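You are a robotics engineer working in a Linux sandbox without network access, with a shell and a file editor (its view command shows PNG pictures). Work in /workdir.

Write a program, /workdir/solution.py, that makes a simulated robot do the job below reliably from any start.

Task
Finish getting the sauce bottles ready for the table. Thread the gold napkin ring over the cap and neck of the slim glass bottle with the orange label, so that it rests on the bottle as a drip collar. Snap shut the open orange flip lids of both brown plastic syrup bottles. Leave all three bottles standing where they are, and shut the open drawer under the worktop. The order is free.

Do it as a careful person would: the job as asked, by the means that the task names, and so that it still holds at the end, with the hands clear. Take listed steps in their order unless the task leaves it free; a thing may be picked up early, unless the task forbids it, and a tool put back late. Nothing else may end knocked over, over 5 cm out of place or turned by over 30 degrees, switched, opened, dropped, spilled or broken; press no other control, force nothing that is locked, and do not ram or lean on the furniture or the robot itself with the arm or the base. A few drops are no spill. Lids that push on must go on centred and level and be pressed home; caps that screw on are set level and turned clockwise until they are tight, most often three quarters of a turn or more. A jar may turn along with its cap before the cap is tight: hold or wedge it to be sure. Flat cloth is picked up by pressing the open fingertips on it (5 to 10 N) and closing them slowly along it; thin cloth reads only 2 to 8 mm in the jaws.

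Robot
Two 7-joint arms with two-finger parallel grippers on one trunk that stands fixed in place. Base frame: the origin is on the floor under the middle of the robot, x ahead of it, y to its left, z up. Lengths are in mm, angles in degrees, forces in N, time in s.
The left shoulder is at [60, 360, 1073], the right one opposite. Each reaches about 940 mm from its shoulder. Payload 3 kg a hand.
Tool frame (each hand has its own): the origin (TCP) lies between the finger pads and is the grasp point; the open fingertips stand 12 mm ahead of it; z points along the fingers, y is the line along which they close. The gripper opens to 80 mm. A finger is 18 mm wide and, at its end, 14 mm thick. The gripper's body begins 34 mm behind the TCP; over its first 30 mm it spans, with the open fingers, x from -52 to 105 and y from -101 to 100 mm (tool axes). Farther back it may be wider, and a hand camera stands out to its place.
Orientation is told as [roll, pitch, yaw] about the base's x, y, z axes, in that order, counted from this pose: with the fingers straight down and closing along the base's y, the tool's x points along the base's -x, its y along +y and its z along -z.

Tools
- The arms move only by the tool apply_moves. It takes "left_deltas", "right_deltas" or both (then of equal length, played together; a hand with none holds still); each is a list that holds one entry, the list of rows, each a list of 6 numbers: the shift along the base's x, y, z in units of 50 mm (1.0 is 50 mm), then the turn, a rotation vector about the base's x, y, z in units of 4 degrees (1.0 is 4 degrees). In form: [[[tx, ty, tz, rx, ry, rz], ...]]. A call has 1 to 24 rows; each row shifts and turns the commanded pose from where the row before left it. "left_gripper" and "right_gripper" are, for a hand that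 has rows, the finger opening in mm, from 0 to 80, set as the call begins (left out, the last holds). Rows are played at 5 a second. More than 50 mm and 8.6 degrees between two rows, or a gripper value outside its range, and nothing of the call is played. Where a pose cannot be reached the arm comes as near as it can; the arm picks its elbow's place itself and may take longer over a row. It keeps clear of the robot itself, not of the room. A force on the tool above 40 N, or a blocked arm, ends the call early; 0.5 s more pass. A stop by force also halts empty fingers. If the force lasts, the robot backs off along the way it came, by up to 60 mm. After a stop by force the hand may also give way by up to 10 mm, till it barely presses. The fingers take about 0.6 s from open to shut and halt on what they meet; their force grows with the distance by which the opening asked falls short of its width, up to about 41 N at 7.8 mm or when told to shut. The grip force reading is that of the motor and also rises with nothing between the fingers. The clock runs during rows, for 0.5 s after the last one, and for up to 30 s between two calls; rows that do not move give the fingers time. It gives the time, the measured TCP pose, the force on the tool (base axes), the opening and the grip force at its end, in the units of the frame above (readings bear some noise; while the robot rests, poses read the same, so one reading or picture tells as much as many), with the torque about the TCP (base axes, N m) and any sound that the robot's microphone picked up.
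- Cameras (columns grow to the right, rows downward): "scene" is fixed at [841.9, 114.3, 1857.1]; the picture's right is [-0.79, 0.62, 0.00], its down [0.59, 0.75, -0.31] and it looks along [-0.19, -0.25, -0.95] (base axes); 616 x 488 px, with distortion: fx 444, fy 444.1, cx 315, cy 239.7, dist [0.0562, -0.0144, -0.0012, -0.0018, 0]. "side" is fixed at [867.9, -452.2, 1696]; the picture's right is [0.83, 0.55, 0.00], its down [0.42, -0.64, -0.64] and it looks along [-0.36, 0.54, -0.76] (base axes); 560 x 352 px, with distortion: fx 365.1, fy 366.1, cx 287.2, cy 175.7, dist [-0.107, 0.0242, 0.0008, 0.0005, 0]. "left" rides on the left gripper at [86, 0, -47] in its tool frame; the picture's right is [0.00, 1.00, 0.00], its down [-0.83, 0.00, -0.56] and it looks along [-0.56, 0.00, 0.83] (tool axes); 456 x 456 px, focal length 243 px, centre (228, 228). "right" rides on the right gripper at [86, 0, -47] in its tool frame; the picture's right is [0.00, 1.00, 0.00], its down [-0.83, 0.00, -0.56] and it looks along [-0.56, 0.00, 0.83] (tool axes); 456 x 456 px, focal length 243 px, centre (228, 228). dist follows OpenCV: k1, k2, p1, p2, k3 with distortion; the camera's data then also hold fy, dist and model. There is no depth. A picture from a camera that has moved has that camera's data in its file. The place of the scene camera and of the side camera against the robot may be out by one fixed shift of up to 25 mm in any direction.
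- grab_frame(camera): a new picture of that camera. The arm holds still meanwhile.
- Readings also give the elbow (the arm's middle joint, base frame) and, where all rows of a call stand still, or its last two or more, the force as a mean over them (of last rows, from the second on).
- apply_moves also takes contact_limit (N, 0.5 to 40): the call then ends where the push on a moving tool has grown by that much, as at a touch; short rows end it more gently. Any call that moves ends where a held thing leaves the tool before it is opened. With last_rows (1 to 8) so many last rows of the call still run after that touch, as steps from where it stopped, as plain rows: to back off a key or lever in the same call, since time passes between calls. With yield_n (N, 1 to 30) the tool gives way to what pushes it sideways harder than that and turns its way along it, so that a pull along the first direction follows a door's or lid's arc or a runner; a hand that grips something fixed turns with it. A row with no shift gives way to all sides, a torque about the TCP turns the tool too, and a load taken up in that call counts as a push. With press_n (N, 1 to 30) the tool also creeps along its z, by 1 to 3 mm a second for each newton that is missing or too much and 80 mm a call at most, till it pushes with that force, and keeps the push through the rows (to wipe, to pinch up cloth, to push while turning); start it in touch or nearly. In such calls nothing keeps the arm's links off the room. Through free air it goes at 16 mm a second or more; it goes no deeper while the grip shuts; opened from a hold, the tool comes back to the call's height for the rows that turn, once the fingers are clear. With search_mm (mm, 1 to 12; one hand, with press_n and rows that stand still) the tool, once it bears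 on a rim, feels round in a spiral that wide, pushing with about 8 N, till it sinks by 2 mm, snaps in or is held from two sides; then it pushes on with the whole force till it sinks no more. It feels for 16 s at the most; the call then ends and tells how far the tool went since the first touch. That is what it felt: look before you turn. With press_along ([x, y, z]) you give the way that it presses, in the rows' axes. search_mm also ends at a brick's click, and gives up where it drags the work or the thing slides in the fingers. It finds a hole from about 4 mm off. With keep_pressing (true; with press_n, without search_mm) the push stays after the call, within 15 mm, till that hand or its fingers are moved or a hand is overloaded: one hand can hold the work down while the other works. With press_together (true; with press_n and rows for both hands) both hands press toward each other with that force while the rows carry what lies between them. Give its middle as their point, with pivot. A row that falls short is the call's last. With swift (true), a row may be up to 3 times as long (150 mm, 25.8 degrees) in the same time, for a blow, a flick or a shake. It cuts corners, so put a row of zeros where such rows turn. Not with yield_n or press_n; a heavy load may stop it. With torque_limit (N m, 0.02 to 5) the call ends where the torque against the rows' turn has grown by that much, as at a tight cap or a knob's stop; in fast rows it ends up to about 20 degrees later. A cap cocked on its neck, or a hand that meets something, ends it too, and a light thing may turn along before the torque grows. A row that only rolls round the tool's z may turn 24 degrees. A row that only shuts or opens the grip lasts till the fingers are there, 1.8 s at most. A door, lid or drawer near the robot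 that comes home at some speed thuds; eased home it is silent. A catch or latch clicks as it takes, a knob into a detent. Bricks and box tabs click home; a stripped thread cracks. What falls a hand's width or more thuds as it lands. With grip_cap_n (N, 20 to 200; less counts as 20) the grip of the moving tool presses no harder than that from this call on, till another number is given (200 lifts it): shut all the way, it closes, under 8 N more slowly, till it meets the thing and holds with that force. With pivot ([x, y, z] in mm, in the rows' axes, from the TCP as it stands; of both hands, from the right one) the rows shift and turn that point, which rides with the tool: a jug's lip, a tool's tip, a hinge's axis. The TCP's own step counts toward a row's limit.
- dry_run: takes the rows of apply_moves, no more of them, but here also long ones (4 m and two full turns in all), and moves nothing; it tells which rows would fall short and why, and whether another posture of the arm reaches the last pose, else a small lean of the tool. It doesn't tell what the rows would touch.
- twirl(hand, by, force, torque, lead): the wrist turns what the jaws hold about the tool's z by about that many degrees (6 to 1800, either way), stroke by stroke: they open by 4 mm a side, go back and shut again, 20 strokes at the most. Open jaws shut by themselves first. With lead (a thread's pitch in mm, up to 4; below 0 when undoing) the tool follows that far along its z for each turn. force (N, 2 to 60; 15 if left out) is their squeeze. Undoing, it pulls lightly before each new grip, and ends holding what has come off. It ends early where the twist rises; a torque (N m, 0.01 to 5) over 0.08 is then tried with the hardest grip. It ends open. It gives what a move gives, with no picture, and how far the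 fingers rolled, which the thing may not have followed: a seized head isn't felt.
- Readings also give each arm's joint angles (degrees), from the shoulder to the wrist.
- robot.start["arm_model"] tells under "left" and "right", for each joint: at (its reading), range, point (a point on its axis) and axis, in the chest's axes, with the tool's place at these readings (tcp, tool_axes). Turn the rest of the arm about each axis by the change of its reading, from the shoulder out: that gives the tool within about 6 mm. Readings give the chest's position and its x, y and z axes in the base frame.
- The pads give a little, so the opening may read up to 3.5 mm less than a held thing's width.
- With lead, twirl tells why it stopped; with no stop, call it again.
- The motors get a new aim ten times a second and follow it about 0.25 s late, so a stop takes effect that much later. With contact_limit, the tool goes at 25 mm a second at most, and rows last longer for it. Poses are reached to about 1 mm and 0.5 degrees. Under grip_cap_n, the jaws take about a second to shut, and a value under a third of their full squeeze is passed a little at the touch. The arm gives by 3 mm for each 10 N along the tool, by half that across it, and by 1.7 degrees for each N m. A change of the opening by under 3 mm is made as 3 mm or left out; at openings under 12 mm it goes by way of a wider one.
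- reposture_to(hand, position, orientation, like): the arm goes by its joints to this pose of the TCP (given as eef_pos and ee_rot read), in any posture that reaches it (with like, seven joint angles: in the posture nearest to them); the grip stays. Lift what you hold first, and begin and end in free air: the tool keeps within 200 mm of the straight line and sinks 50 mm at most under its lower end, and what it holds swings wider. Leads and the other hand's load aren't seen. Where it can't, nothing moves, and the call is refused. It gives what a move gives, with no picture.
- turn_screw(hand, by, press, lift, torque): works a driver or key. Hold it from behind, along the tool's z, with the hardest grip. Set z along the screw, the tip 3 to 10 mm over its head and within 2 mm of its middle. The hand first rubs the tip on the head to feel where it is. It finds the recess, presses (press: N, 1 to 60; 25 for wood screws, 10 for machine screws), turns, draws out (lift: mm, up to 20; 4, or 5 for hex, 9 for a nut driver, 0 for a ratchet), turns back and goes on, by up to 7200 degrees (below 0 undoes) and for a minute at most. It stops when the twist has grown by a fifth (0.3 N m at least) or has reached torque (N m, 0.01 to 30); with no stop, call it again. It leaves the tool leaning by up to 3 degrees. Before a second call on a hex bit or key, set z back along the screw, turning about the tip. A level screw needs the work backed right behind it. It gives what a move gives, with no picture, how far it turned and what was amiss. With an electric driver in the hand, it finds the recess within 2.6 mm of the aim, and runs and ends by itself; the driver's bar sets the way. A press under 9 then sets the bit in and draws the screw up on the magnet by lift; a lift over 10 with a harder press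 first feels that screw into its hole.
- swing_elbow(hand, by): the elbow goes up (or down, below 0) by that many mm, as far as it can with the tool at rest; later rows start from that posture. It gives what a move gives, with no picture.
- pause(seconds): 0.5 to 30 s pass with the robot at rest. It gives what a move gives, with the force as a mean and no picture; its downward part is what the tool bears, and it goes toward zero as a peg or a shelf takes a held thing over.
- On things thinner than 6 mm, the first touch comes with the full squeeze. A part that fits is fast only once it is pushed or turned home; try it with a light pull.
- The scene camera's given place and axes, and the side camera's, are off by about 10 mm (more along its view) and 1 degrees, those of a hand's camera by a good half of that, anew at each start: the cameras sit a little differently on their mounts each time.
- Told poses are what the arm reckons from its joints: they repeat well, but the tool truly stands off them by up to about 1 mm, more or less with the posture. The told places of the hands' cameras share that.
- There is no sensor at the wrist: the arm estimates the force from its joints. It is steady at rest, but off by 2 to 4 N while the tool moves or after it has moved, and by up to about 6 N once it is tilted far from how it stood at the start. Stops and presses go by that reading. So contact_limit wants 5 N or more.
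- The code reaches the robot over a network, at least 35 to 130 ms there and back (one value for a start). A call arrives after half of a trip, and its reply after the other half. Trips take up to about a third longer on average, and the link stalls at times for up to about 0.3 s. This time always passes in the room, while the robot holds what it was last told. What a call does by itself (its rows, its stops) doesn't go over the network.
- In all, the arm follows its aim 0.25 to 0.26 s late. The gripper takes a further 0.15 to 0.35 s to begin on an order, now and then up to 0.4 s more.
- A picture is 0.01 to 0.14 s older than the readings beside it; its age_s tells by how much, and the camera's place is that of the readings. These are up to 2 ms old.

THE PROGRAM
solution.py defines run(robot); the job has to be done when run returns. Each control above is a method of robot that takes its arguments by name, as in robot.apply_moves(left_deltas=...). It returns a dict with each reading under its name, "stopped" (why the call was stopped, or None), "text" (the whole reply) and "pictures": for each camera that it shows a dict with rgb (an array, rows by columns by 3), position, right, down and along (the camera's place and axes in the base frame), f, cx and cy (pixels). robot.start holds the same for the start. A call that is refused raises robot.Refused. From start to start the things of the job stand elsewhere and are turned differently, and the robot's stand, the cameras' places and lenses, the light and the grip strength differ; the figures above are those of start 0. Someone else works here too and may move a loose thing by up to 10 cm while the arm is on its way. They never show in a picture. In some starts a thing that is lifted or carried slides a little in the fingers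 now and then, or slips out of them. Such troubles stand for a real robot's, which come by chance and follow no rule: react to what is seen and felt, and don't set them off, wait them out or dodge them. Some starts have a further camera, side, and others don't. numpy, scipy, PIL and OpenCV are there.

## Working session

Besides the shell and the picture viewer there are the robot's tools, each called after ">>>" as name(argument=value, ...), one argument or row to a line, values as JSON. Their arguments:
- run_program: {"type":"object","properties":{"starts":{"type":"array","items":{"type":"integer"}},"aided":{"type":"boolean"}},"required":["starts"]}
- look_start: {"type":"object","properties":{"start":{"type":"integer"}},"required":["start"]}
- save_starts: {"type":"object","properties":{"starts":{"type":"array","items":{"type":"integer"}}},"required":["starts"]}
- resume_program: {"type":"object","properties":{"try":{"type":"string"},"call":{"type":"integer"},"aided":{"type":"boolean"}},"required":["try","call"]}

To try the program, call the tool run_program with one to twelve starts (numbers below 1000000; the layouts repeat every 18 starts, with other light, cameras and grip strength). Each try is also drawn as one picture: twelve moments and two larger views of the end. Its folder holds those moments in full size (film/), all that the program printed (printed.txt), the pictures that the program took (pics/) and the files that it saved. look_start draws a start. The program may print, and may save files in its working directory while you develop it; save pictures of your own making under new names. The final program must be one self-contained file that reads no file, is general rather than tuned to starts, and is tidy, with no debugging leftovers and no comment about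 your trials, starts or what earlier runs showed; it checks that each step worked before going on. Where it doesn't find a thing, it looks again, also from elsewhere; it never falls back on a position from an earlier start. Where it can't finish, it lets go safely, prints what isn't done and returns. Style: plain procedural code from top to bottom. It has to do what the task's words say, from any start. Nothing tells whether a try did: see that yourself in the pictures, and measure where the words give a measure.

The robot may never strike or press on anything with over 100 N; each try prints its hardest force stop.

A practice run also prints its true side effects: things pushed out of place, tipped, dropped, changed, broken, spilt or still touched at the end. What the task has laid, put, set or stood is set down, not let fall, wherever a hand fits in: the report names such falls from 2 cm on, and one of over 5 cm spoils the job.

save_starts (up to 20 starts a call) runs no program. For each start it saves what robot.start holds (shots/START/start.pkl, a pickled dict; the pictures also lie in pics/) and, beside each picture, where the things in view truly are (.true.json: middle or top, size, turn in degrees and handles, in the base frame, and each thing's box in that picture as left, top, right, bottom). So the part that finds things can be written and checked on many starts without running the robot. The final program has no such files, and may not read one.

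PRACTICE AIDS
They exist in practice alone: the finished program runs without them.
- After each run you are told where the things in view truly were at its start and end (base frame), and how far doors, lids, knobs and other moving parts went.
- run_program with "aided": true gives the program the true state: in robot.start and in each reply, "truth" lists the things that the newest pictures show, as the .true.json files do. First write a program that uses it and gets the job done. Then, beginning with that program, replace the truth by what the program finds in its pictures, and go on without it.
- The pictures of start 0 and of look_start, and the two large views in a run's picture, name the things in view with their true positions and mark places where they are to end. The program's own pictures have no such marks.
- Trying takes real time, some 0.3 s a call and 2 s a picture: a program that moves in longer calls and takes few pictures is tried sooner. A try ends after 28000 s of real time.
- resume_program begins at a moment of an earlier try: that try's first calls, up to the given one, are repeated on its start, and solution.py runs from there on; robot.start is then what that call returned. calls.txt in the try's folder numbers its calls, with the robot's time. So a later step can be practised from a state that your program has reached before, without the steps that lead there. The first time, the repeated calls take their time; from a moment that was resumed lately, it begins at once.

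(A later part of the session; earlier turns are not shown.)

>>> run_program(
  starts=[3601,3602,3603,3605,3607,3608,3611,3613,3600,3604,3606,3609],
)

```text
start 3601: the program ran to its end; ended at 235 s after 133 calls; force stops 0; side effects: none; picture: runs/026_start3601/film.png
truly, at the start (base frame, mm): napkin ring middle [786.0, 5.0, 924.0], turned -146.0 degrees; tangy sauce bottle middle [878.0, 69.0, 1001.0], turned 10.0 degrees; top end drawer middle [703.0, -258.0, 796.0], slid to 140.0 (shut 0.0, open 420.0); maple flavour bottle flip lid middle [820.0, 156.0, 1094.0], turned to 110.0 degrees (shut 0.0, open 150.0); second maple flavour bottle flip lid middle [830.0, -224.0, 1094.0], turned to 110.0 degrees (shut 0.0, open 150.0)
truly, at the end (base frame, mm): napkin ring middle [877.0, 68.0, 1032.0], turned -137.0 degrees; tangy sauce bottle middle [878.0, 69.0, 1001.0], turned 10.0 degrees; top end drawer middle [843.0, -258.0, 796.0], slid to 0.0 (shut 0.0, open 420.0); maple flavour bottle flip lid middle [820.0, 185.0, 1081.0], turned to -0.0 degrees (shut 0.0, open 150.0); second maple flavour bottle flip lid middle [830.0, -195.0, 1081.0], turned to 0.0 degrees (shut 0.0, open 150.0)
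truly, parts that move: top end drawer slides from 0 (shut) to 420 (open) mm: 140 at the start, -0 to 140 on the way, 0 at the end; maple flavour bottle flip lid turns from 0 (shut) to 150 (open) degrees: 110 at the start, -0 to 110 on the way, -0 at the end; second maple flavour bottle flip lid turns from 0 (shut) to 150 (open) degrees: 110 at the start, 0 to 110 on the way, 0 at the end; hob plus key slides from 0 (shut) to 2 (open) mm: -0 at the start, -0 to -0 on the way, -0 at the end; hob minus key slides from 0 (shut) to 2 (open) mm: -0 at the start, -0 to -0 on the way, -0 at the end; blender speed dial turns from 0 (shut) to 120 (open) degrees: 0 at the start, 0 to 0 on the way, 0 at the end; second end drawer slides from 0 (shut) to 420 (open) mm: 0 at the start, 0 to 0 on the way, 0 at the end; third end drawer slides from 0 (shut) to 420 (open) mm: 0 at the start, 0 to 0 on the way, 0 at the end

start 3602: the program ran to its end; ended at 222 s after 142 calls; force stops 0; side effects: napkin ring tipped; picture: runs/026_start3602/film.png
truly, at the start (base frame, mm): napkin ring middle [459.0, 572.0, 924.0], turned 62.0 degrees; tangy sauce bottle middle [660.0, 556.0, 1001.0], turned -12.0 degrees; top end drawer middle [644.0, 351.0, 796.0], slid to 140.0 (shut 0.0, open 420.0); maple flavour bottle flip lid middle [434.0, 726.0, 1094.0], turned to 110.0 degrees (shut 0.0, open 150.0); second maple flavour bottle flip lid middle [710.0, 464.0, 1094.0], turned to 110.0 degrees (shut 0.0, open 150.0); lid middle [660.0, 556.0, 1087.0], turned -12.0 degrees; maple flavour bottle middle [689.0, 484.0, 993.0], turned -135.0 degrees; maple flavour bottle middle [414.0, 746.0, 993.0], turned -135.0 degrees
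truly, at the end (base frame, mm): napkin ring middle [614.0, 466.0, 931.0], turned 70.0 degrees; tangy sauce bottle middle [660.0, 556.0, 1001.0], turned -12.0 degrees; top end drawer middle [743.0, 450.0, 796.0], slid to 0.0 (shut 0.0, open 420.0); maple flavour bottle flip lid middle [413.0, 746.0, 1081.0], turned to -0.0 degrees (shut 0.0, open 150.0); second maple flavour bottle flip lid middle [689.0, 485.0, 1081.0], turned to -0.0 degrees (shut 0.0, open 150.0); lid middle [660.0, 556.0, 1087.0], turned -12.0 degrees
truly, parts that move: top end drawer slides from 0 (shut) to 420 (open) mm: 140 at the start, 0 to 140 on the way, 0 at the end; maple flavour bottle flip lid turns from 0 (shut) to 150 (open) degrees: 110 at the start, -0 to 110 on the way, -0 at the end; second maple flavour bottle flip lid turns from 0 (shut) to 150 (open) degrees: 110 at the start, -0 to 110 on the way, -0 at the end; blender speed dial turns from 0 (shut) to 120 (open) degrees: 0 at the start, 0 to 0 on the way, 0 at the end; hob plus key slides from 0 (shut) to 2 (open) mm: -0 at the start, -0 to -0 on the way, -0 at the end; hob minus key slides from 0 (shut) to 2 (open) mm: -0 at the start, -0 to -0 on the way, -0 at the end; third end drawer slides from 0 (shut) to 420 (open) mm: 0 at the start, 0 to 0 on the way, 0 at the end
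Not done: threading the napkin ring (no hand can get at it)

start 3603: the program ran to its end; ended at 242 s after 125 calls; force stops 0; side effects: none; picture: runs/026_start3603/film.png
truly, at the start (base frame, mm): napkin ring middle [712.0, 14.0, 924.0], turned 49.0 degrees; tangy sauce bottle middle [939.0, -20.0, 1001.0], turned 137.0 degrees; top end drawer middle [703.0, -207.0, 796.0], slid to 140.0 (shut 0.0, open 420.0); maple flavour bottle flip lid middle [820.0, 206.0, 1094.0], turned to 110.0 degrees (shut 0.0, open 150.0); second maple flavour bottle flip lid middle [830.0, -174.0, 1094.0], turned to 110.0 degrees (shut 0.0, open 150.0)
truly, at the end (base frame, mm): napkin ring middle [939.0, -20.0, 1032.0], turned 35.0 degrees; tangy sauce bottle middle [939.0, -20.0, 1001.0], turned 137.0 degrees; top end drawer middle [843.0, -207.0, 796.0], slid to 0.0 (shut 0.0, open 420.0); maple flavour bottle flip lid middle [820.0, 235.0, 1081.0], turned to -0.0 degrees (shut 0.0, open 150.0); second maple flavour bottle flip lid middle [830.0, -145.0, 1081.0], turned to -0.0 degrees (shut 0.0, open 150.0)
truly, parts that move: top end drawer slides from 0 (shut) to 420 (open) mm: 140 at the start, -0 to 140 on the way, 0 at the end; maple flavour bottle flip lid turns from 0 (shut) to 150 (open) degrees: 110 at the start, -0 to 110 on the way, -0 at the end; second maple flavour bottle flip lid turns from 0 (shut) to 150 (open) degrees: 110 at the start, -0 to 110 on the way, -0 at the end; blender speed dial turns from 0 (shut) to 120 (open) degrees: 0 at the start, 0 to 0 on the way, 0 at the end; hob plus key slides from 0 (shut) to 2 (open) mm: -0 at the start, -0 to -0 on the way, -0 at the end; hob minus key slides from 0 (shut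) to 2 (open) mm: -0 at the start, -0 to -0 on the way, -0 at the end; third end drawer slides from 0 (shut) to 420 (open) mm: 0 at the start, 0 to 0 on the way, 0 at the end; second end drawer slides from 0 (shut) to 420 (open) mm: 0 at the start, 0 to 0 on the way, 0 at the end

start 3605: the program ran to its end; ended at 195 s after 119 calls; force stops 0; side effects: none; picture: runs/026_start3605/film.png
truly, at the start (base frame, mm): napkin ring middle [571.0, 651.0, 924.0], turned 110.0 degrees; tangy sauce bottle middle [482.0, 449.0, 1001.0], turned 21.0 degrees; top end drawer middle [680.0, 315.0, 796.0], slid to 140.0 (shut 0.0, open 420.0); maple flavour bottle flip lid middle [469.0, 690.0, 1094.0], turned to 110.0 degrees (shut 0.0, open 150.0); second maple flavour bottle flip lid middle [745.0, 429.0, 1094.0], turned to 110.0 degrees (shut 0.0, open 150.0); lid middle [482.0, 449.0, 1087.0], turned 21.0 degrees
truly, at the end (base frame, mm): napkin ring middle [481.0, 449.0, 1032.0], turned 76.0 degrees; tangy sauce bottle middle [482.0, 449.0, 1001.0], turned 21.0 degrees; top end drawer middle [779.0, 414.0, 796.0], slid to -0.0 (shut 0.0, open 420.0); maple flavour bottle flip lid middle [449.0, 711.0, 1081.0], turned to 0.0 degrees (shut 0.0, open 150.0); second maple flavour bottle flip lid middle [725.0, 449.0, 1081.0], turned to 0.0 degrees (shut 0.0, open 150.0); lid middle [482.0, 449.0, 1087.0], turned 21.0 degrees
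truly, parts that move: top end drawer slides from 0 (shut) to 420 (open) mm: 140 at the start, -0 to 140 on the way, -0 at the end; maple flavour bottle flip lid turns from 0 (shut) to 150 (open) degrees: 110 at the start, 0 to 110 on the way, 0 at the end; second maple flavour bottle flip lid turns from 0 (shut) to 150 (open) degrees: 110 at the start, 0 to 110 on the way, 0 at the end; blender speed dial turns from 0 (shut) to 120 (open) degrees: 0 at the start, 0 to 0 on the way, 0 at the end; hob plus key slides from 0 (shut) to 2 (open) mm: -0 at the start, -0 to -0 on the way, -0 at the end; hob minus key slides from 0 (shut) to 2 (open) mm: -0 at the start, -0 to -0 on the way, -0 at the end; second end drawer slides from 0 (shut) to 420 (open) mm: 0 at the start, 0 to 0 on the way, 0 at the end; third end drawer slides from 0 (shut) to 420 (open) mm: 0 at the start, 0 to 0 on the way, 0 at the end

start 3607: the program ran to its end; ended at 247 s after 130 calls; force stops 0; side effects: none; picture: runs/026_start3607/film.png
truly, at the start (base frame, mm): napkin ring middle [713.0, -76.0, 924.0], turned -156.0 degrees; tangy sauce bottle middle [912.0, 97.0, 1001.0], turned 82.0 degrees; top end drawer middle [703.0, -258.0, 796.0], slid to 140.0 (shut 0.0, open 420.0); maple flavour bottle flip lid middle [820.0, 156.0, 1094.0], turned to 110.0 degrees (shut 0.0, open 150.0); second maple flavour bottle flip lid middle [830.0, -224.0, 1094.0], turned to 110.0 degrees (shut 0.0, open 150.0)
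truly, at the end (base frame, mm): napkin ring middle [912.0, 97.0, 1032.0], turned -133.0 degrees; tangy sauce bottle middle [912.0, 97.0, 1002.0], turned 82.0 degrees; top end drawer middle [843.0, -258.0, 796.0], slid to 0.0 (shut 0.0, open 420.0); maple flavour bottle flip lid middle [820.0, 185.0, 1081.0], turned to -0.0 degrees (shut 0.0, open 150.0); second maple flavour bottle flip lid middle [830.0, -195.0, 1081.0], turned to 0.0 degrees (shut 0.0, open 150.0)
truly, parts that move: top end drawer slides from 0 (shut) to 420 (open) mm: 140 at the start, -0 to 140 on the way, 0 at the end; maple flavour bottle flip lid turns from 0 (shut) to 150 (open) degrees: 110 at the start, -0 to 110 on the way, -0 at the end; second maple flavour bottle flip lid turns from 0 (shut) to 150 (open) degrees: 110 at the start, 0 to 110 on the way, 0 at the end; blender speed dial turns from 0 (shut) to 120 (open) degrees: 0 at the start, 0 to 0 on the way, 0 at the end; hob plus key slides from 0 (shut) to 2 (open) mm: -0 at the start, -0 to -0 on the way, -0 at the end; hob minus key slides from 0 (shut) to 2 (open) mm: -0 at the start, -0 to -0 on the way, -0 at the end; second end drawer slides from 0 (shut) to 420 (open) mm: 0 at the start, 0 to 0 on the way, 0 at the end; third end drawer slides from 0 (shut) to 420 (open) mm: 0 at the start, 0 to 0 on the way, 0 at the end

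start 3608: the program ran to its end; ended at 249 s after 135 calls; force stops 0; side effects: none; picture: runs/026_start3608/film.png
truly, at the start (base frame, mm): napkin ring middle [719.0, -53.0, 924.0], turned 141.0 degrees; tangy sauce bottle middle [913.0, -82.0, 1001.0], turned 171.0 degrees; top end drawer middle [703.0, -207.0, 796.0], slid to 140.0 (shut 0.0, open 420.0); maple flavour bottle flip lid middle [820.0, 206.0, 1094.0], turned to 110.0 degrees (shut 0.0, open 150.0); second maple flavour bottle flip lid middle [830.0, -174.0, 1094.0], turned to 110.0 degrees (shut 0.0, open 150.0)
truly, at the end (base frame, mm): napkin ring middle [914.0, -81.0, 1032.0], turned 156.0 degrees; tangy sauce bottle middle [913.0, -82.0, 1001.0], turned 171.0 degrees; top end drawer middle [843.0, -207.0, 796.0], slid to 0.0 (shut 0.0, open 420.0); maple flavour bottle flip lid middle [820.0, 235.0, 1081.0], turned to -0.0 degrees (shut 0.0, open 150.0); second maple flavour bottle flip lid middle [830.0, -145.0, 1081.0], turned to -0.0 degrees (shut 0.0, open 150.0)
truly, parts that move: top end drawer slides from 0 (shut) to 420 (open) mm: 140 at the start, -0 to 140 on the way, 0 at the end; maple flavour bottle flip lid turns from 0 (shut) to 150 (open) degrees: 110 at the start, -0 to 110 on the way, -0 at the end; second maple flavour bottle flip lid turns from 0 (shut) to 150 (open) degrees: 110 at the start, -0 to 110 on the way, -0 at the end; hob plus key slides from 0 (shut) to 2 (open) mm: -0 at the start, -0 to -0 on the way, -0 at the end; hob minus key slides from 0 (shut) to 2 (open) mm: -0 at the start, -0 to -0 on the way, -0 at the end; blender speed dial turns from 0 (shut) to 120 (open) degrees: 0 at the start, 0 to 0 on the way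, 0 at the end; second end drawer slides from 0 (shut) to 420 (open) mm: 0 at the start, 0 to 0 on the way, 0 at the end; third end drawer slides from 0 (shut) to 420 (open) mm: 0 at the start, 0 to 0 on the way, 0 at the end

start 3611: the program ran to its end; ended at 200 s after 121 calls; force stops 0; side effects: none; picture: runs/026_start3611/film.png
truly, at the start (base frame, mm): napkin ring middle [384.0, 670.0, 924.0], turned -134.0 degrees; tangy sauce bottle middle [511.0, 639.0, 1001.0], turned 31.0 degrees; top end drawer middle [679.0, 315.0, 796.0], slid to 140.0 (shut 0.0, open 420.0); maple flavour bottle flip lid middle [469.0, 690.0, 1094.0], turned to 110.0 degrees (shut 0.0, open 150.0); second maple flavour bottle flip lid middle [745.0, 429.0, 1094.0], turned to 110.0 degrees (shut 0.0, open 150.0); lid middle [511.0, 639.0, 1087.0], turned 31.0 degrees
truly, at the end (base frame, mm): napkin ring middle [511.0, 639.0, 1032.0], turned -143.0 degrees; tangy sauce bottle middle [511.0, 639.0, 1001.0], turned 31.0 degrees; top end drawer middle [778.0, 415.0, 796.0], slid to -0.0 (shut 0.0, open 420.0); maple flavour bottle flip lid middle [449.0, 711.0, 1081.0], turned to -0.0 degrees (shut 0.0, open 150.0); second maple flavour bottle flip lid middle [724.0, 449.0, 1081.0], turned to -0.0 degrees (shut 0.0, open 150.0); lid middle [511.0, 639.0, 1087.0], turned 31.0 degrees
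truly, parts that move: top end drawer slides from 0 (shut) to 420 (open) mm: 140 at the start, -0 to 140 on the way, -0 at the end; maple flavour bottle flip lid turns from 0 (shut) to 150 (open) degrees: 110 at the start, -0 to 110 on the way, -0 at the end; second maple flavour bottle flip lid turns from 0 (shut) to 150 (open) degrees: 110 at the start, -0 to 110 on the way, -0 at the end; hob plus key slides from 0 (shut) to 2 (open) mm: -0 at the start, -0 to -0 on the way, -0 at the end; hob minus key slides from 0 (shut) to 2 (open) mm: -0 at the start, -0 to -0 on the way, -0 at the end; blender speed dial turns from 0 (shut) to 120 (open) degrees: 0 at the start, 0 to 0 on the way, 0 at the end; second end drawer slides from 0 (shut) to 420 (open) mm: 0 at the start, 0 to 0 on the way, 0 at the end; third end drawer slides from 0 (shut) to 420 (open) mm: 0 at the start, 0 to 0 on the way, 0 at the end

start 3613: the program ran to its end; ended at 213 s after 133 calls; force stops 0; side effects: none; picture: runs/026_start3613/film.png
truly, at the start (base frame, mm): napkin ring middle [559.0, 464.0, 924.0], turned 122.0 degrees; tangy sauce bottle middle [660.0, 547.0, 1001.0], turned 130.0 degrees; top end drawer middle [679.0, 315.0, 796.0], slid to 140.0 (shut 0.0, open 420.0); maple flavour bottle flip lid middle [469.0, 690.0, 1094.0], turned to 110.0 degrees (shut 0.0, open 150.0); second maple flavour bottle flip lid middle [745.0, 429.0, 1094.0], turned to 110.0 degrees (shut 0.0, open 150.0); lid middle [660.0, 547.0, 1087.0], turned 130.0 degrees; maple flavour bottle middle [449.0, 711.0, 993.0], turned -135.0 degrees
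truly, at the end (base frame, mm): napkin ring middle [660.0, 547.0, 1032.0], turned 124.0 degrees; tangy sauce bottle middle [660.0, 547.0, 1001.0], turned 130.0 degrees; top end drawer middle [778.0, 415.0, 796.0], slid to 0.0 (shut 0.0, open 420.0); maple flavour bottle flip lid middle [449.0, 711.0, 1081.0], turned to -0.0 degrees (shut 0.0, open 150.0); second maple flavour bottle flip lid middle [724.0, 449.0, 1081.0], turned to -0.0 degrees (shut 0.0, open 150.0); lid middle [660.0, 547.0, 1087.0], turned 130.0 degrees
truly, parts that move: top end drawer slides from 0 (shut) to 420 (open) mm: 140 at the start, -0 to 140 on the way, 0 at the end; maple flavour bottle flip lid turns from 0 (shut) to 150 (open) degrees: 110 at the start, -0 to 110 on the way, -0 at the end; second maple flavour bottle flip lid turns from 0 (shut) to 150 (open) degrees: 110 at the start, 0 to 110 on the way, -0 at the end; blender speed dial turns from 0 (shut) to 120 (open) degrees: 0 at the start, 0 to 0 on the way, 0 at the end; hob plus key slides from 0 (shut) to 2 (open) mm: -0 at the start, -0 to -0 on the way, -0 at the end; hob minus key slides from 0 (shut) to 2 (open) mm: -0 at the start, -0 to -0 on the way, -0 at the end; third end drawer slides from 0 (shut) to 420 (open) mm: 0 at the start, 0 to 0 on the way, 0 at the end; second end drawer slides from 0 (shut) to 420 (open) mm: 0 at the start, 0 to 0 on the way, 0 at the end

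start 3600: the program ran to its end; ended at 222 s after 122 calls; force stops 0; side effects: none; picture: runs/026_start3600/film.png
truly, at the start (base frame, mm): napkin ring middle [751.0, 254.0, 924.0], turned 160.0 degrees; tangy sauce bottle middle [708.0, 27.0, 1001.0], turned 57.0 degrees; top end drawer middle [703.0, -258.0, 796.0], slid to 140.0 (shut 0.0, open 420.0); maple flavour bottle flip lid middle [820.0, 156.0, 1094.0], turned to 110.0 degrees (shut 0.0, open 150.0); second maple flavour bottle flip lid middle [830.0, -224.0, 1094.0], turned to 110.0 degrees (shut 0.0, open 150.0); lid middle [708.0, 27.0, 1087.0], turned 57.0 degrees; maple flavour bottle middle [830.0, -195.0, 993.0], turned 180.0 degrees; coaster middle [615.0, -236.0, 806.0], turned -90.0 degrees
truly, at the end (base frame, mm): napkin ring middle [708.0, 27.0, 1032.0], turned 130.0 degrees; tangy sauce bottle middle [708.0, 27.0, 1001.0], turned 57.0 degrees; top end drawer middle [843.0, -258.0, 796.0], slid to 0.0 (shut 0.0, open 420.0); maple flavour bottle flip lid middle [820.0, 185.0, 1081.0], turned to 0.0 degrees (shut 0.0, open 150.0); second maple flavour bottle flip lid middle [830.0, -195.0, 1081.0], turned to -0.0 degrees (shut 0.0, open 150.0)
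truly, parts that move: top end drawer slides from 0 (shut) to 420 (open) mm: 140 at the start, -0 to 140 on the way, 0 at the end; maple flavour bottle flip lid turns from 0 (shut) to 150 (open) degrees: 110 at the start, 0 to 110 on the way, 0 at the end; second maple flavour bottle flip lid turns from 0 (shut) to 150 (open) degrees: 110 at the start, -0 to 110 on the way, -0 at the end; blender speed dial turns from 0 (shut) to 120 (open) degrees: 0 at the start, 0 to 0 on the way, 0 at the end; hob minus key slides from 0 (shut) to 2 (open) mm: -0 at the start, -0 to -0 on the way, -0 at the end; second end drawer slides from 0 (shut) to 420 (open) mm: 0 at the start, 0 to 0 on the way, 0 at the end; third end drawer slides from 0 (shut) to 420 (open) mm: 0 at the start, 0 to 0 on the way, 0 at the end; hob plus key slides from 0 (shut) to 2 (open) mm: -0 at the start, -0 to -0 on the way, -0 at the end

start 3604: the program ran to its end; ended at 272 s after 144 calls; force stops 0; side effects: none; picture: runs/026_start3604/film.png
truly, at the start (base frame, mm): napkin ring middle [693.0, -118.0, 924.0], turned 82.0 degrees; tangy sauce bottle middle [774.0, 218.0, 1001.0], turned -102.0 degrees; top end drawer middle [703.0, -308.0, 796.0], slid to 140.0 (shut 0.0, open 420.0); maple flavour bottle flip lid middle [820.0, 106.0, 1094.0], turned to 110.0 degrees (shut 0.0, open 150.0); second maple flavour bottle flip lid middle [830.0, -274.0, 1094.0], turned to 110.0 degrees (shut 0.0, open 150.0); lid middle [774.0, 218.0, 1087.0], turned -102.0 degrees
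truly, at the end (base frame, mm): napkin ring middle [774.0, 217.0, 1032.0], turned 101.0 degrees; tangy sauce bottle middle [774.0, 218.0, 1001.0], turned -102.0 degrees; top end drawer middle [843.0, -308.0, 796.0], slid to -0.0 (shut 0.0, open 420.0); maple flavour bottle flip lid middle [820.0, 135.0, 1081.0], turned to 0.0 degrees (shut 0.0, open 150.0); second maple flavour bottle flip lid middle [830.0, -245.0, 1081.0], turned to -0.0 degrees (shut 0.0, open 150.0)
truly, parts that move: top end drawer slides from 0 (shut) to 420 (open) mm: 140 at the start, -0 to 140 on the way, -0 at the end; maple flavour bottle flip lid turns from 0 (shut) to 150 (open) degrees: 110 at the start, 0 to 110 on the way, 0 at the end; second maple flavour bottle flip lid turns from 0 (shut) to 150 (open) degrees: 110 at the start, -0 to 110 on the way, -0 at the end; hob plus key slides from 0 (shut) to 2 (open) mm: -0 at the start, -0 to -0 on the way, -0 at the end; blender speed dial turns from 0 (shut) to 120 (open) degrees: 0 at the start, 0 to 0 on the way, 0 at the end; hob minus key slides from 0 (shut) to 2 (open) mm: -0 at the start, -0 to -0 on the way, -0 at the end; third end drawer slides from 0 (shut) to 420 (open) mm: 0 at the start, 0 to 0 on the way, 0 at the end; second end drawer slides from 0 (shut) to 420 (open) mm: 0 at the start, 0 to 0 on the way, 0 at the end

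start 3606: the program ran to its end; ended at 219 s after 124 calls; force stops 0; side effects: none; picture: runs/026_start3606/film.png
truly, at the start (base frame, mm): napkin ring middle [822.0, 236.0, 924.0], turned 29.0 degrees; tangy sauce bottle middle [686.0, 30.0, 1001.0], turned -96.0 degrees; top end drawer middle [703.0, -307.0, 796.0], slid to 140.0 (shut 0.0, open 420.0); maple flavour bottle flip lid middle [820.0, 106.0, 1094.0], turned to 110.0 degrees (shut 0.0, open 150.0); second maple flavour bottle flip lid middle [830.0, -274.0, 1094.0], turned to 110.0 degrees (shut 0.0, open 150.0); lid middle [686.0, 30.0, 1087.0], turned -96.0 degrees; maple flavour bottle middle [820.0, 135.0, 993.0], turned -180.0 degrees
truly, at the end (base frame, mm): napkin ring middle [686.0, 30.0, 1032.0], turned 24.0 degrees; tangy sauce bottle middle [686.0, 30.0, 1001.0], turned -96.0 degrees; top end drawer middle [843.0, -307.0, 796.0], slid to -0.0 (shut 0.0, open 420.0); maple flavour bottle flip lid middle [820.0, 135.0, 1081.0], turned to -0.0 degrees (shut 0.0, open 150.0); second maple flavour bottle flip lid middle [830.0, -245.0, 1081.0], turned to -0.0 degrees (shut 0.0, open 150.0)
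truly, parts that move: top end drawer slides from 0 (shut) to 420 (open) mm: 140 at the start, -0 to 140 on the way, -0 at the end; maple flavour bottle flip lid turns from 0 (shut) to 150 (open) degrees: 110 at the start, -0 to 110 on the way, -0 at the end; second maple flavour bottle flip lid turns from 0 (shut) to 150 (open) degrees: 110 at the start, -0 to 110 on the way, -0 at the end; blender speed dial turns from 0 (shut) to 120 (open) degrees: 0 at the start, 0 to 0 on the way, 0 at the end; hob plus key slides from 0 (shut) to 2 (open) mm: -0 at the start, -0 to -0 on the way, -0 at the end; hob minus key slides from 0 (shut) to 2 (open) mm: -0 at the start, -0 to -0 on the way, -0 at the end; third end drawer slides from 0 (shut) to 420 (open) mm: 0 at the start, 0 to 0 on the way, 0 at the end; far back ring key slides from 0 (shut) to 2 (open) mm: -0 at the start, -0 to -0 on the way, -0 at the end

start 3609: the program ran to its end; ended at 253 s after 156 calls; force stops 0; side effects: none; picture: runs/026_start3609/film.png
truly, at the start (base frame, mm): napkin ring middle [750.0, -30.0, 924.0], turned 170.0 degrees; tangy sauce bottle middle [874.0, -80.0, 1001.0], turned -122.0 degrees; top end drawer middle [753.0, -308.0, 796.0], slid to 140.0 (shut 0.0, open 420.0); maple flavour bottle flip lid middle [870.0, 106.0, 1094.0], turned to 110.0 degrees (shut 0.0, open 150.0); second maple flavour bottle flip lid middle [880.0, -274.0, 1094.0], turned to 110.0 degrees (shut 0.0, open 150.0); maple flavour bottle middle [870.0, 135.0, 993.0], turned 180.0 degrees; lid middle [874.0, -80.0, 1087.0], turned -122.0 degrees
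truly, at the end (base frame, mm): napkin ring middle [874.0, -81.0, 1032.0], turned 147.0 degrees; tangy sauce bottle middle [874.0, -80.0, 1001.0], turned -122.0 degrees; top end drawer middle [893.0, -308.0, 796.0], slid to 0.0 (shut 0.0, open 420.0); maple flavour bottle flip lid middle [870.0, 135.0, 1081.0], turned to -0.0 degrees (shut 0.0, open 150.0); second maple flavour bottle flip lid middle [880.0, -245.0, 1081.0], turned to -0.0 degrees (shut 0.0, open 150.0)
truly, parts that move: top end drawer slides from 0 (shut) to 420 (open) mm: 140 at the start, -0 to 140 on the way, 0 at the end; maple flavour bottle flip lid turns from 0 (shut) to 150 (open) degrees: 110 at the start, -0 to 110 on the way, -0 at the end; second maple flavour bottle flip lid turns from 0 (shut) to 150 (open) degrees: 110 at the start, -0 to 110 on the way, -0 at the end; hob plus key slides from 0 (shut) to 2 (open) mm: -0 at the start, -0 to -0 on the way, -0 at the end; hob minus key slides from 0 (shut) to 2 (open) mm: -0 at the start, -0 to -0 on the way, -0 at the end; blender speed dial turns from 0 (shut) to 120 (open) degrees: 0 at the start, 0 to 0 on the way, 0 at the end; third end drawer slides from 0 (shut) to 420 (open) mm: 0 at the start, 0 to 0 on the way, 0 at the end; second end drawer slides from 0 (shut) to 420 (open) mm: 0 at the start, 0 to 0 on the way, 0 at the end
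```

View /workdir/runs/026_start3602/film.png

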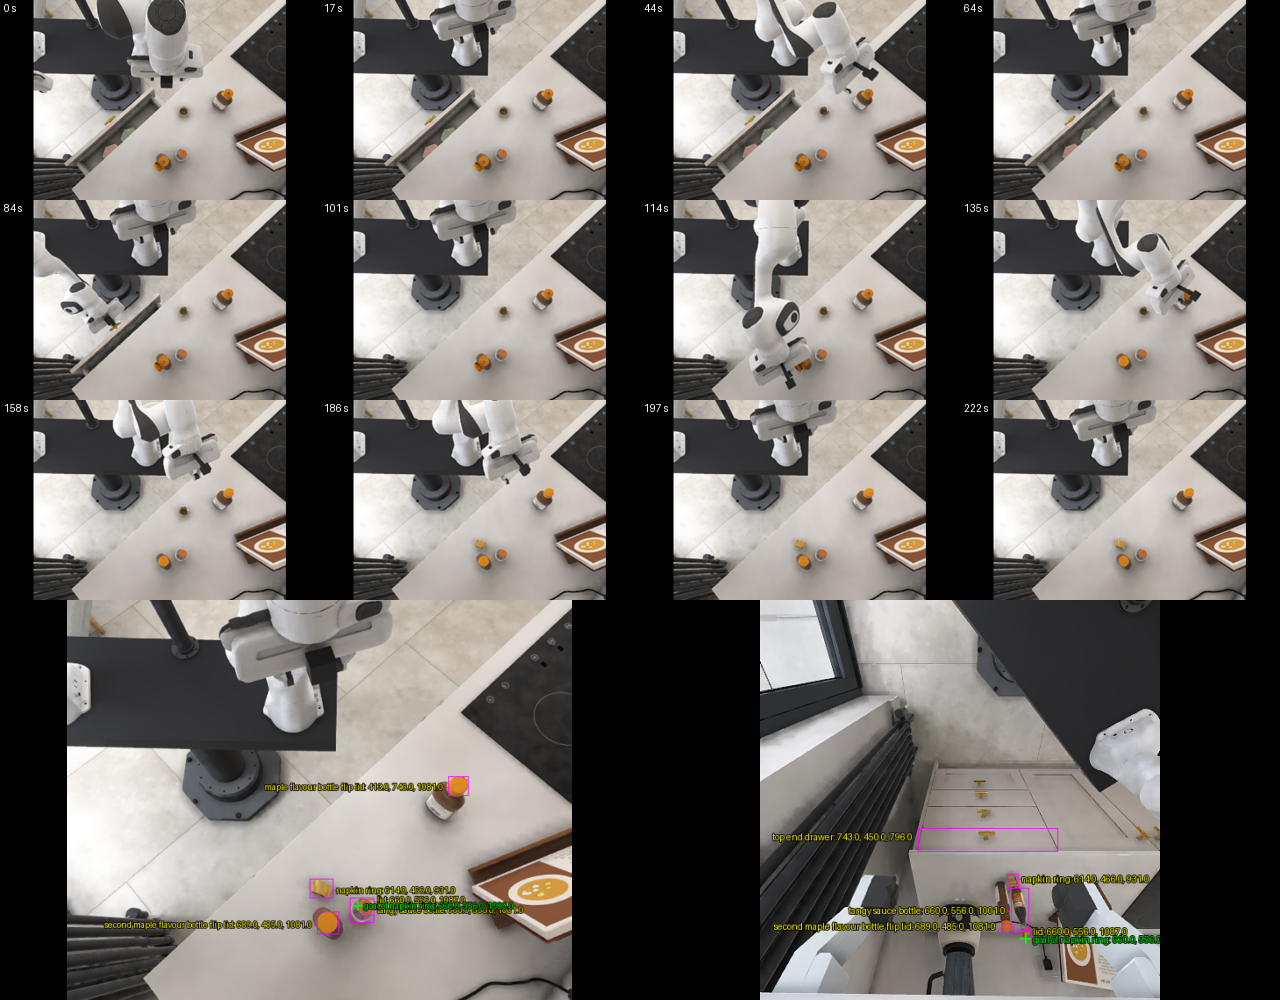

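```bash
cd /workdir; tail -50 runs/026_start3602/calls.txt | cut -c1-170; ls runs/026_start3602/pics | grep png | tail -20; cat dev/pv.py
```

```text
93 157.2 s apply_moves
94 157.2 s grab_frame
95 158.4 s apply_moves
96 158.5 s grab_frame
97 164.2 s apply_moves
98 165.4 s apply_moves
99 165.5 s grab_frame
100 167.4 s apply_moves
101 167.4 s grab_frame
102 168.7 s apply_moves
103 168.8 s grab_frame
104 171.3 s apply_moves
105 171.3 s grab_frame
106 173.1 s apply_moves
107 173.2 s dry_run
108 176.7 s apply_moves
109 178.0 s apply_moves
110 180.4 s apply_moves
111 181.4 s apply_moves
112 182.3 s apply_moves
113 182.4 s grab_frame
114 183.5 s apply_moves
115 183.6 s grab_frame
116 184.8 s apply_moves
117 184.8 s grab_frame
118 186.1 s apply_moves
119 186.1 s grab_frame
120 186.2 s grab_frame
121 186.3 s grab_frame
122 188.9 s apply_moves
123 188.9 s grab_frame
124 190.1 s apply_moves
125 190.2 s grab_frame
126 192.4 s apply_moves
127 197.3 s reposture_to
128 203.2 s reposture_to
129 204.7 s apply_moves
130 204.7 s grab_frame
131 205.9 s apply_moves
132 206.0 s grab_frame
133 209.0 s apply_moves
134 209.1 s grab_frame
135 210.3 s apply_moves
136 210.4 s grab_frame
137 212.9 s apply_moves
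138 212.9 s grab_frame
139 214.1 s apply_moves
140 214.2 s grab_frame
141 216.5 s apply_moves
142 221.7 s reposture_to
114_left.png
117_left.png
120_left.png
123_left.png
125_left.png
127_left.png
136_left.png
138_left.png
140_left.png
143_left.png
144_scene.png
145_side.png
147_left.png
149_left.png
155_left.png
157_left.png
160_left.png
162_left.png
164_left.png
166_left.png
import sys,glob,cv2,numpy as np
ims=[]
for a in sys.argv[3:]:
    d,r=a.split(':');lo,hi=map(int,r.split('-'))
    for f in sorted(glob.glob(f'/workdir/runs/{d}/pics/*.png'))[lo:hi]:
        s=int(sys.argv[2]);im=cv2.resize(cv2.imread(f),(s,s),interpolation=cv2.INTER_AREA)
        cv2.putText(im,d.split('start')[1]+' '+f.split('/')[-1][:-4],(3,12),0,.42,(0,0,255),1);ims.append(im)
n=int(sys.argv[1])
while len(ims)%n: ims.append(np.zeros_like(ims[0]))
cv2.imwrite('/tmp/v.png',np.vstack([np.hstack(ims[i:i+n]) for i in range(0,len(ims),n)]))
```

```bash
cd /workdir; ls runs/026_start3602/pics/*.png | wc -l; python3 dev/pv.py 5 300 026_start3602:26-46
```

```text
47
```

View /tmp/v.png

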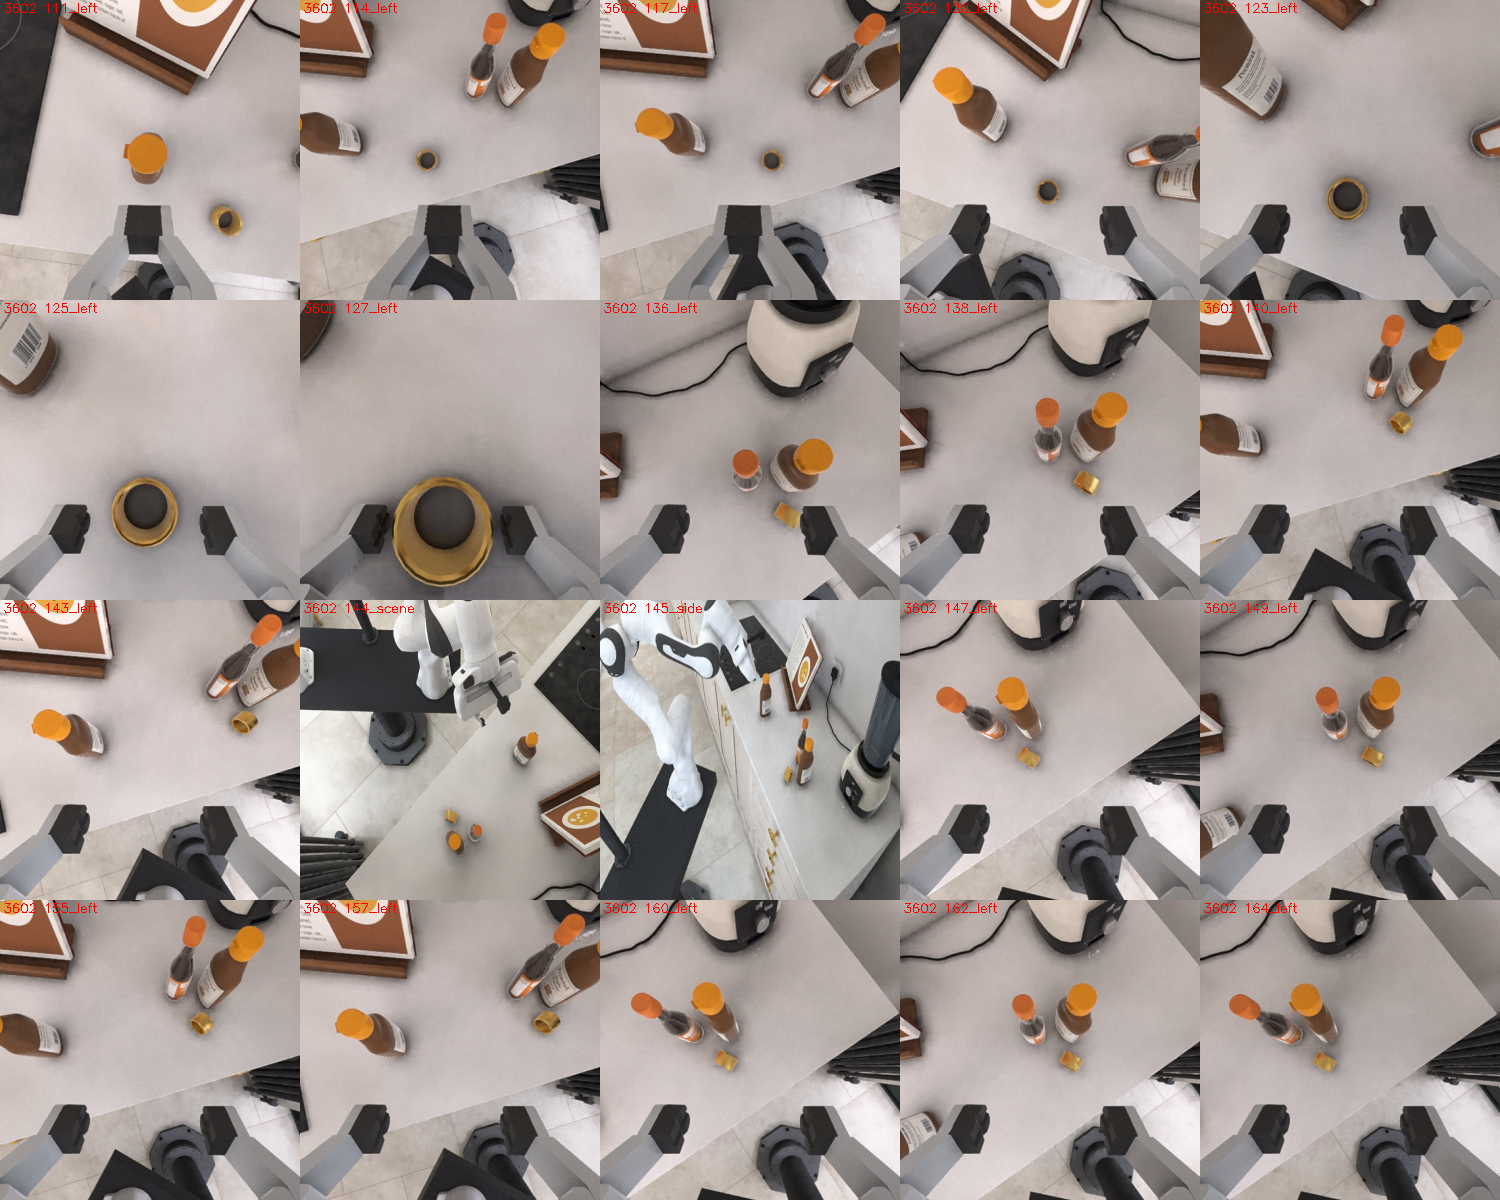

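```bash
cd /workdir; for d in runs/026_*; do echo $d $(grep -c grab_frame $d/calls.txt) $(grep -c dry_run $d/calls.txt) $(grep -c reposture $d/calls.txt); done; sed -n '/^def plan_lying_pick/,/^def holds_ring/p' dev/p_task.py; nproc
```

```text
runs/026_start3600 32 2 11
runs/026_start3601 34 4 11
runs/026_start3602 43 1 9
runs/026_start3603 32 2 13
runs/026_start3604 36 2 15
runs/026_start3605 32 2 7
runs/026_start3606 32 2 10
runs/026_start3607 32 2 15
runs/026_start3608 36 2 10
runs/026_start3609 44 3 11
runs/026_start3611 32 2 7
runs/026_start3613 36 2 7
def plan_lying_pick(ring):
    """A steep grasp across a ring that lies on its side, and a pose that tips it onto an end."""
    options = []
    for hand, tilt in itertools.product(HANDS, (0, 10, -10)):
        path = [ring["pos"] + height * UP for height in (190, 90, RING_R - RING_H / 2 + 2)]
        tipped = choose([dict(s, path=path) for s in stances(hand, ring["pos"], (tilt + 50, tilt + 44))],
                        RING_OPENING, obstacles())
        for heading in (ring["axis"], ring["axis"] + 180) if tipped else ():
            cost = tipped["cost"] + abs(tilt) + abs(wrap(heading - tipped["heading"]))
            options.append(dict(hand=hand, heading=heading, tilt=tilt, rot=attitude(heading, tilt), path=path,
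                                grasp=path[-1] - ring["pos"], put=(path[-1], tipped["rot"]), cost=cost))
    return choose(options, RING_OPENING, obstacles())


def plan_shift(ring, glass):
    """A steep grasp of a ring that stands too awkwardly for threading, and a better place to put it."""
    places = [ring["pos"] + 90 * level(room["inward"] + side) for side in (180, 135, -135, 90, -90, 45, -45)]
    places = [ring["home"]] + [place for place in places if place @ level(room["inward"]) > room["edge"] + 70]
    for place in places:
        if all(apart(place, bottle["pos"]) > 70 for bottle in room["bottles"]):
            path = [pos + height * UP for pos in (ring["pos"], place) for height in (190, 90, 4)]
            options = [dict(stance, path=path, grasp=4 * UP, put=(path[-1], stance["rot"]))
                       for hand in HANDS for stance in stances(hand, ring["pos"], (15, 0, 30, -10, -20))]
            plan = plan_upright_pick(dict(pos=place), glass) and choose(options, RING_OPENING, obstacles())
            if plan:
                return plan
    return None


def plan_pick(ring, glass):
    """A grasp of the ring, either for threading it or for putting it down so that it can be taken for that."""
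    if ring["axis"] is None:
        plan = plan_upright_pick(ring, glass) or plan_shift(ring, glass)
    else:
        plan = plan_lying_pick(ring)
    if plan is None:
        raise Trouble("no hand can get at it")
    plan["views"] = [(plan["grasp"] + height * UP, RING_OPENING) for height in (240, 110, 40)]
    say('pick plan', plan["hand"], plan["heading"], plan["tilt"], plan["gap"], plan["joints"], 'th', *[plan.get("threading", {}).get(k) for k in ("heading","tilt","short","gap")])
    return plan


def holds_ring(hand):
2
```

```bash
cd /workdir; python3 dev/pv.py 8 200 026_start3604:24-48 026_start3609:24-56
```

```text
(no output)
```

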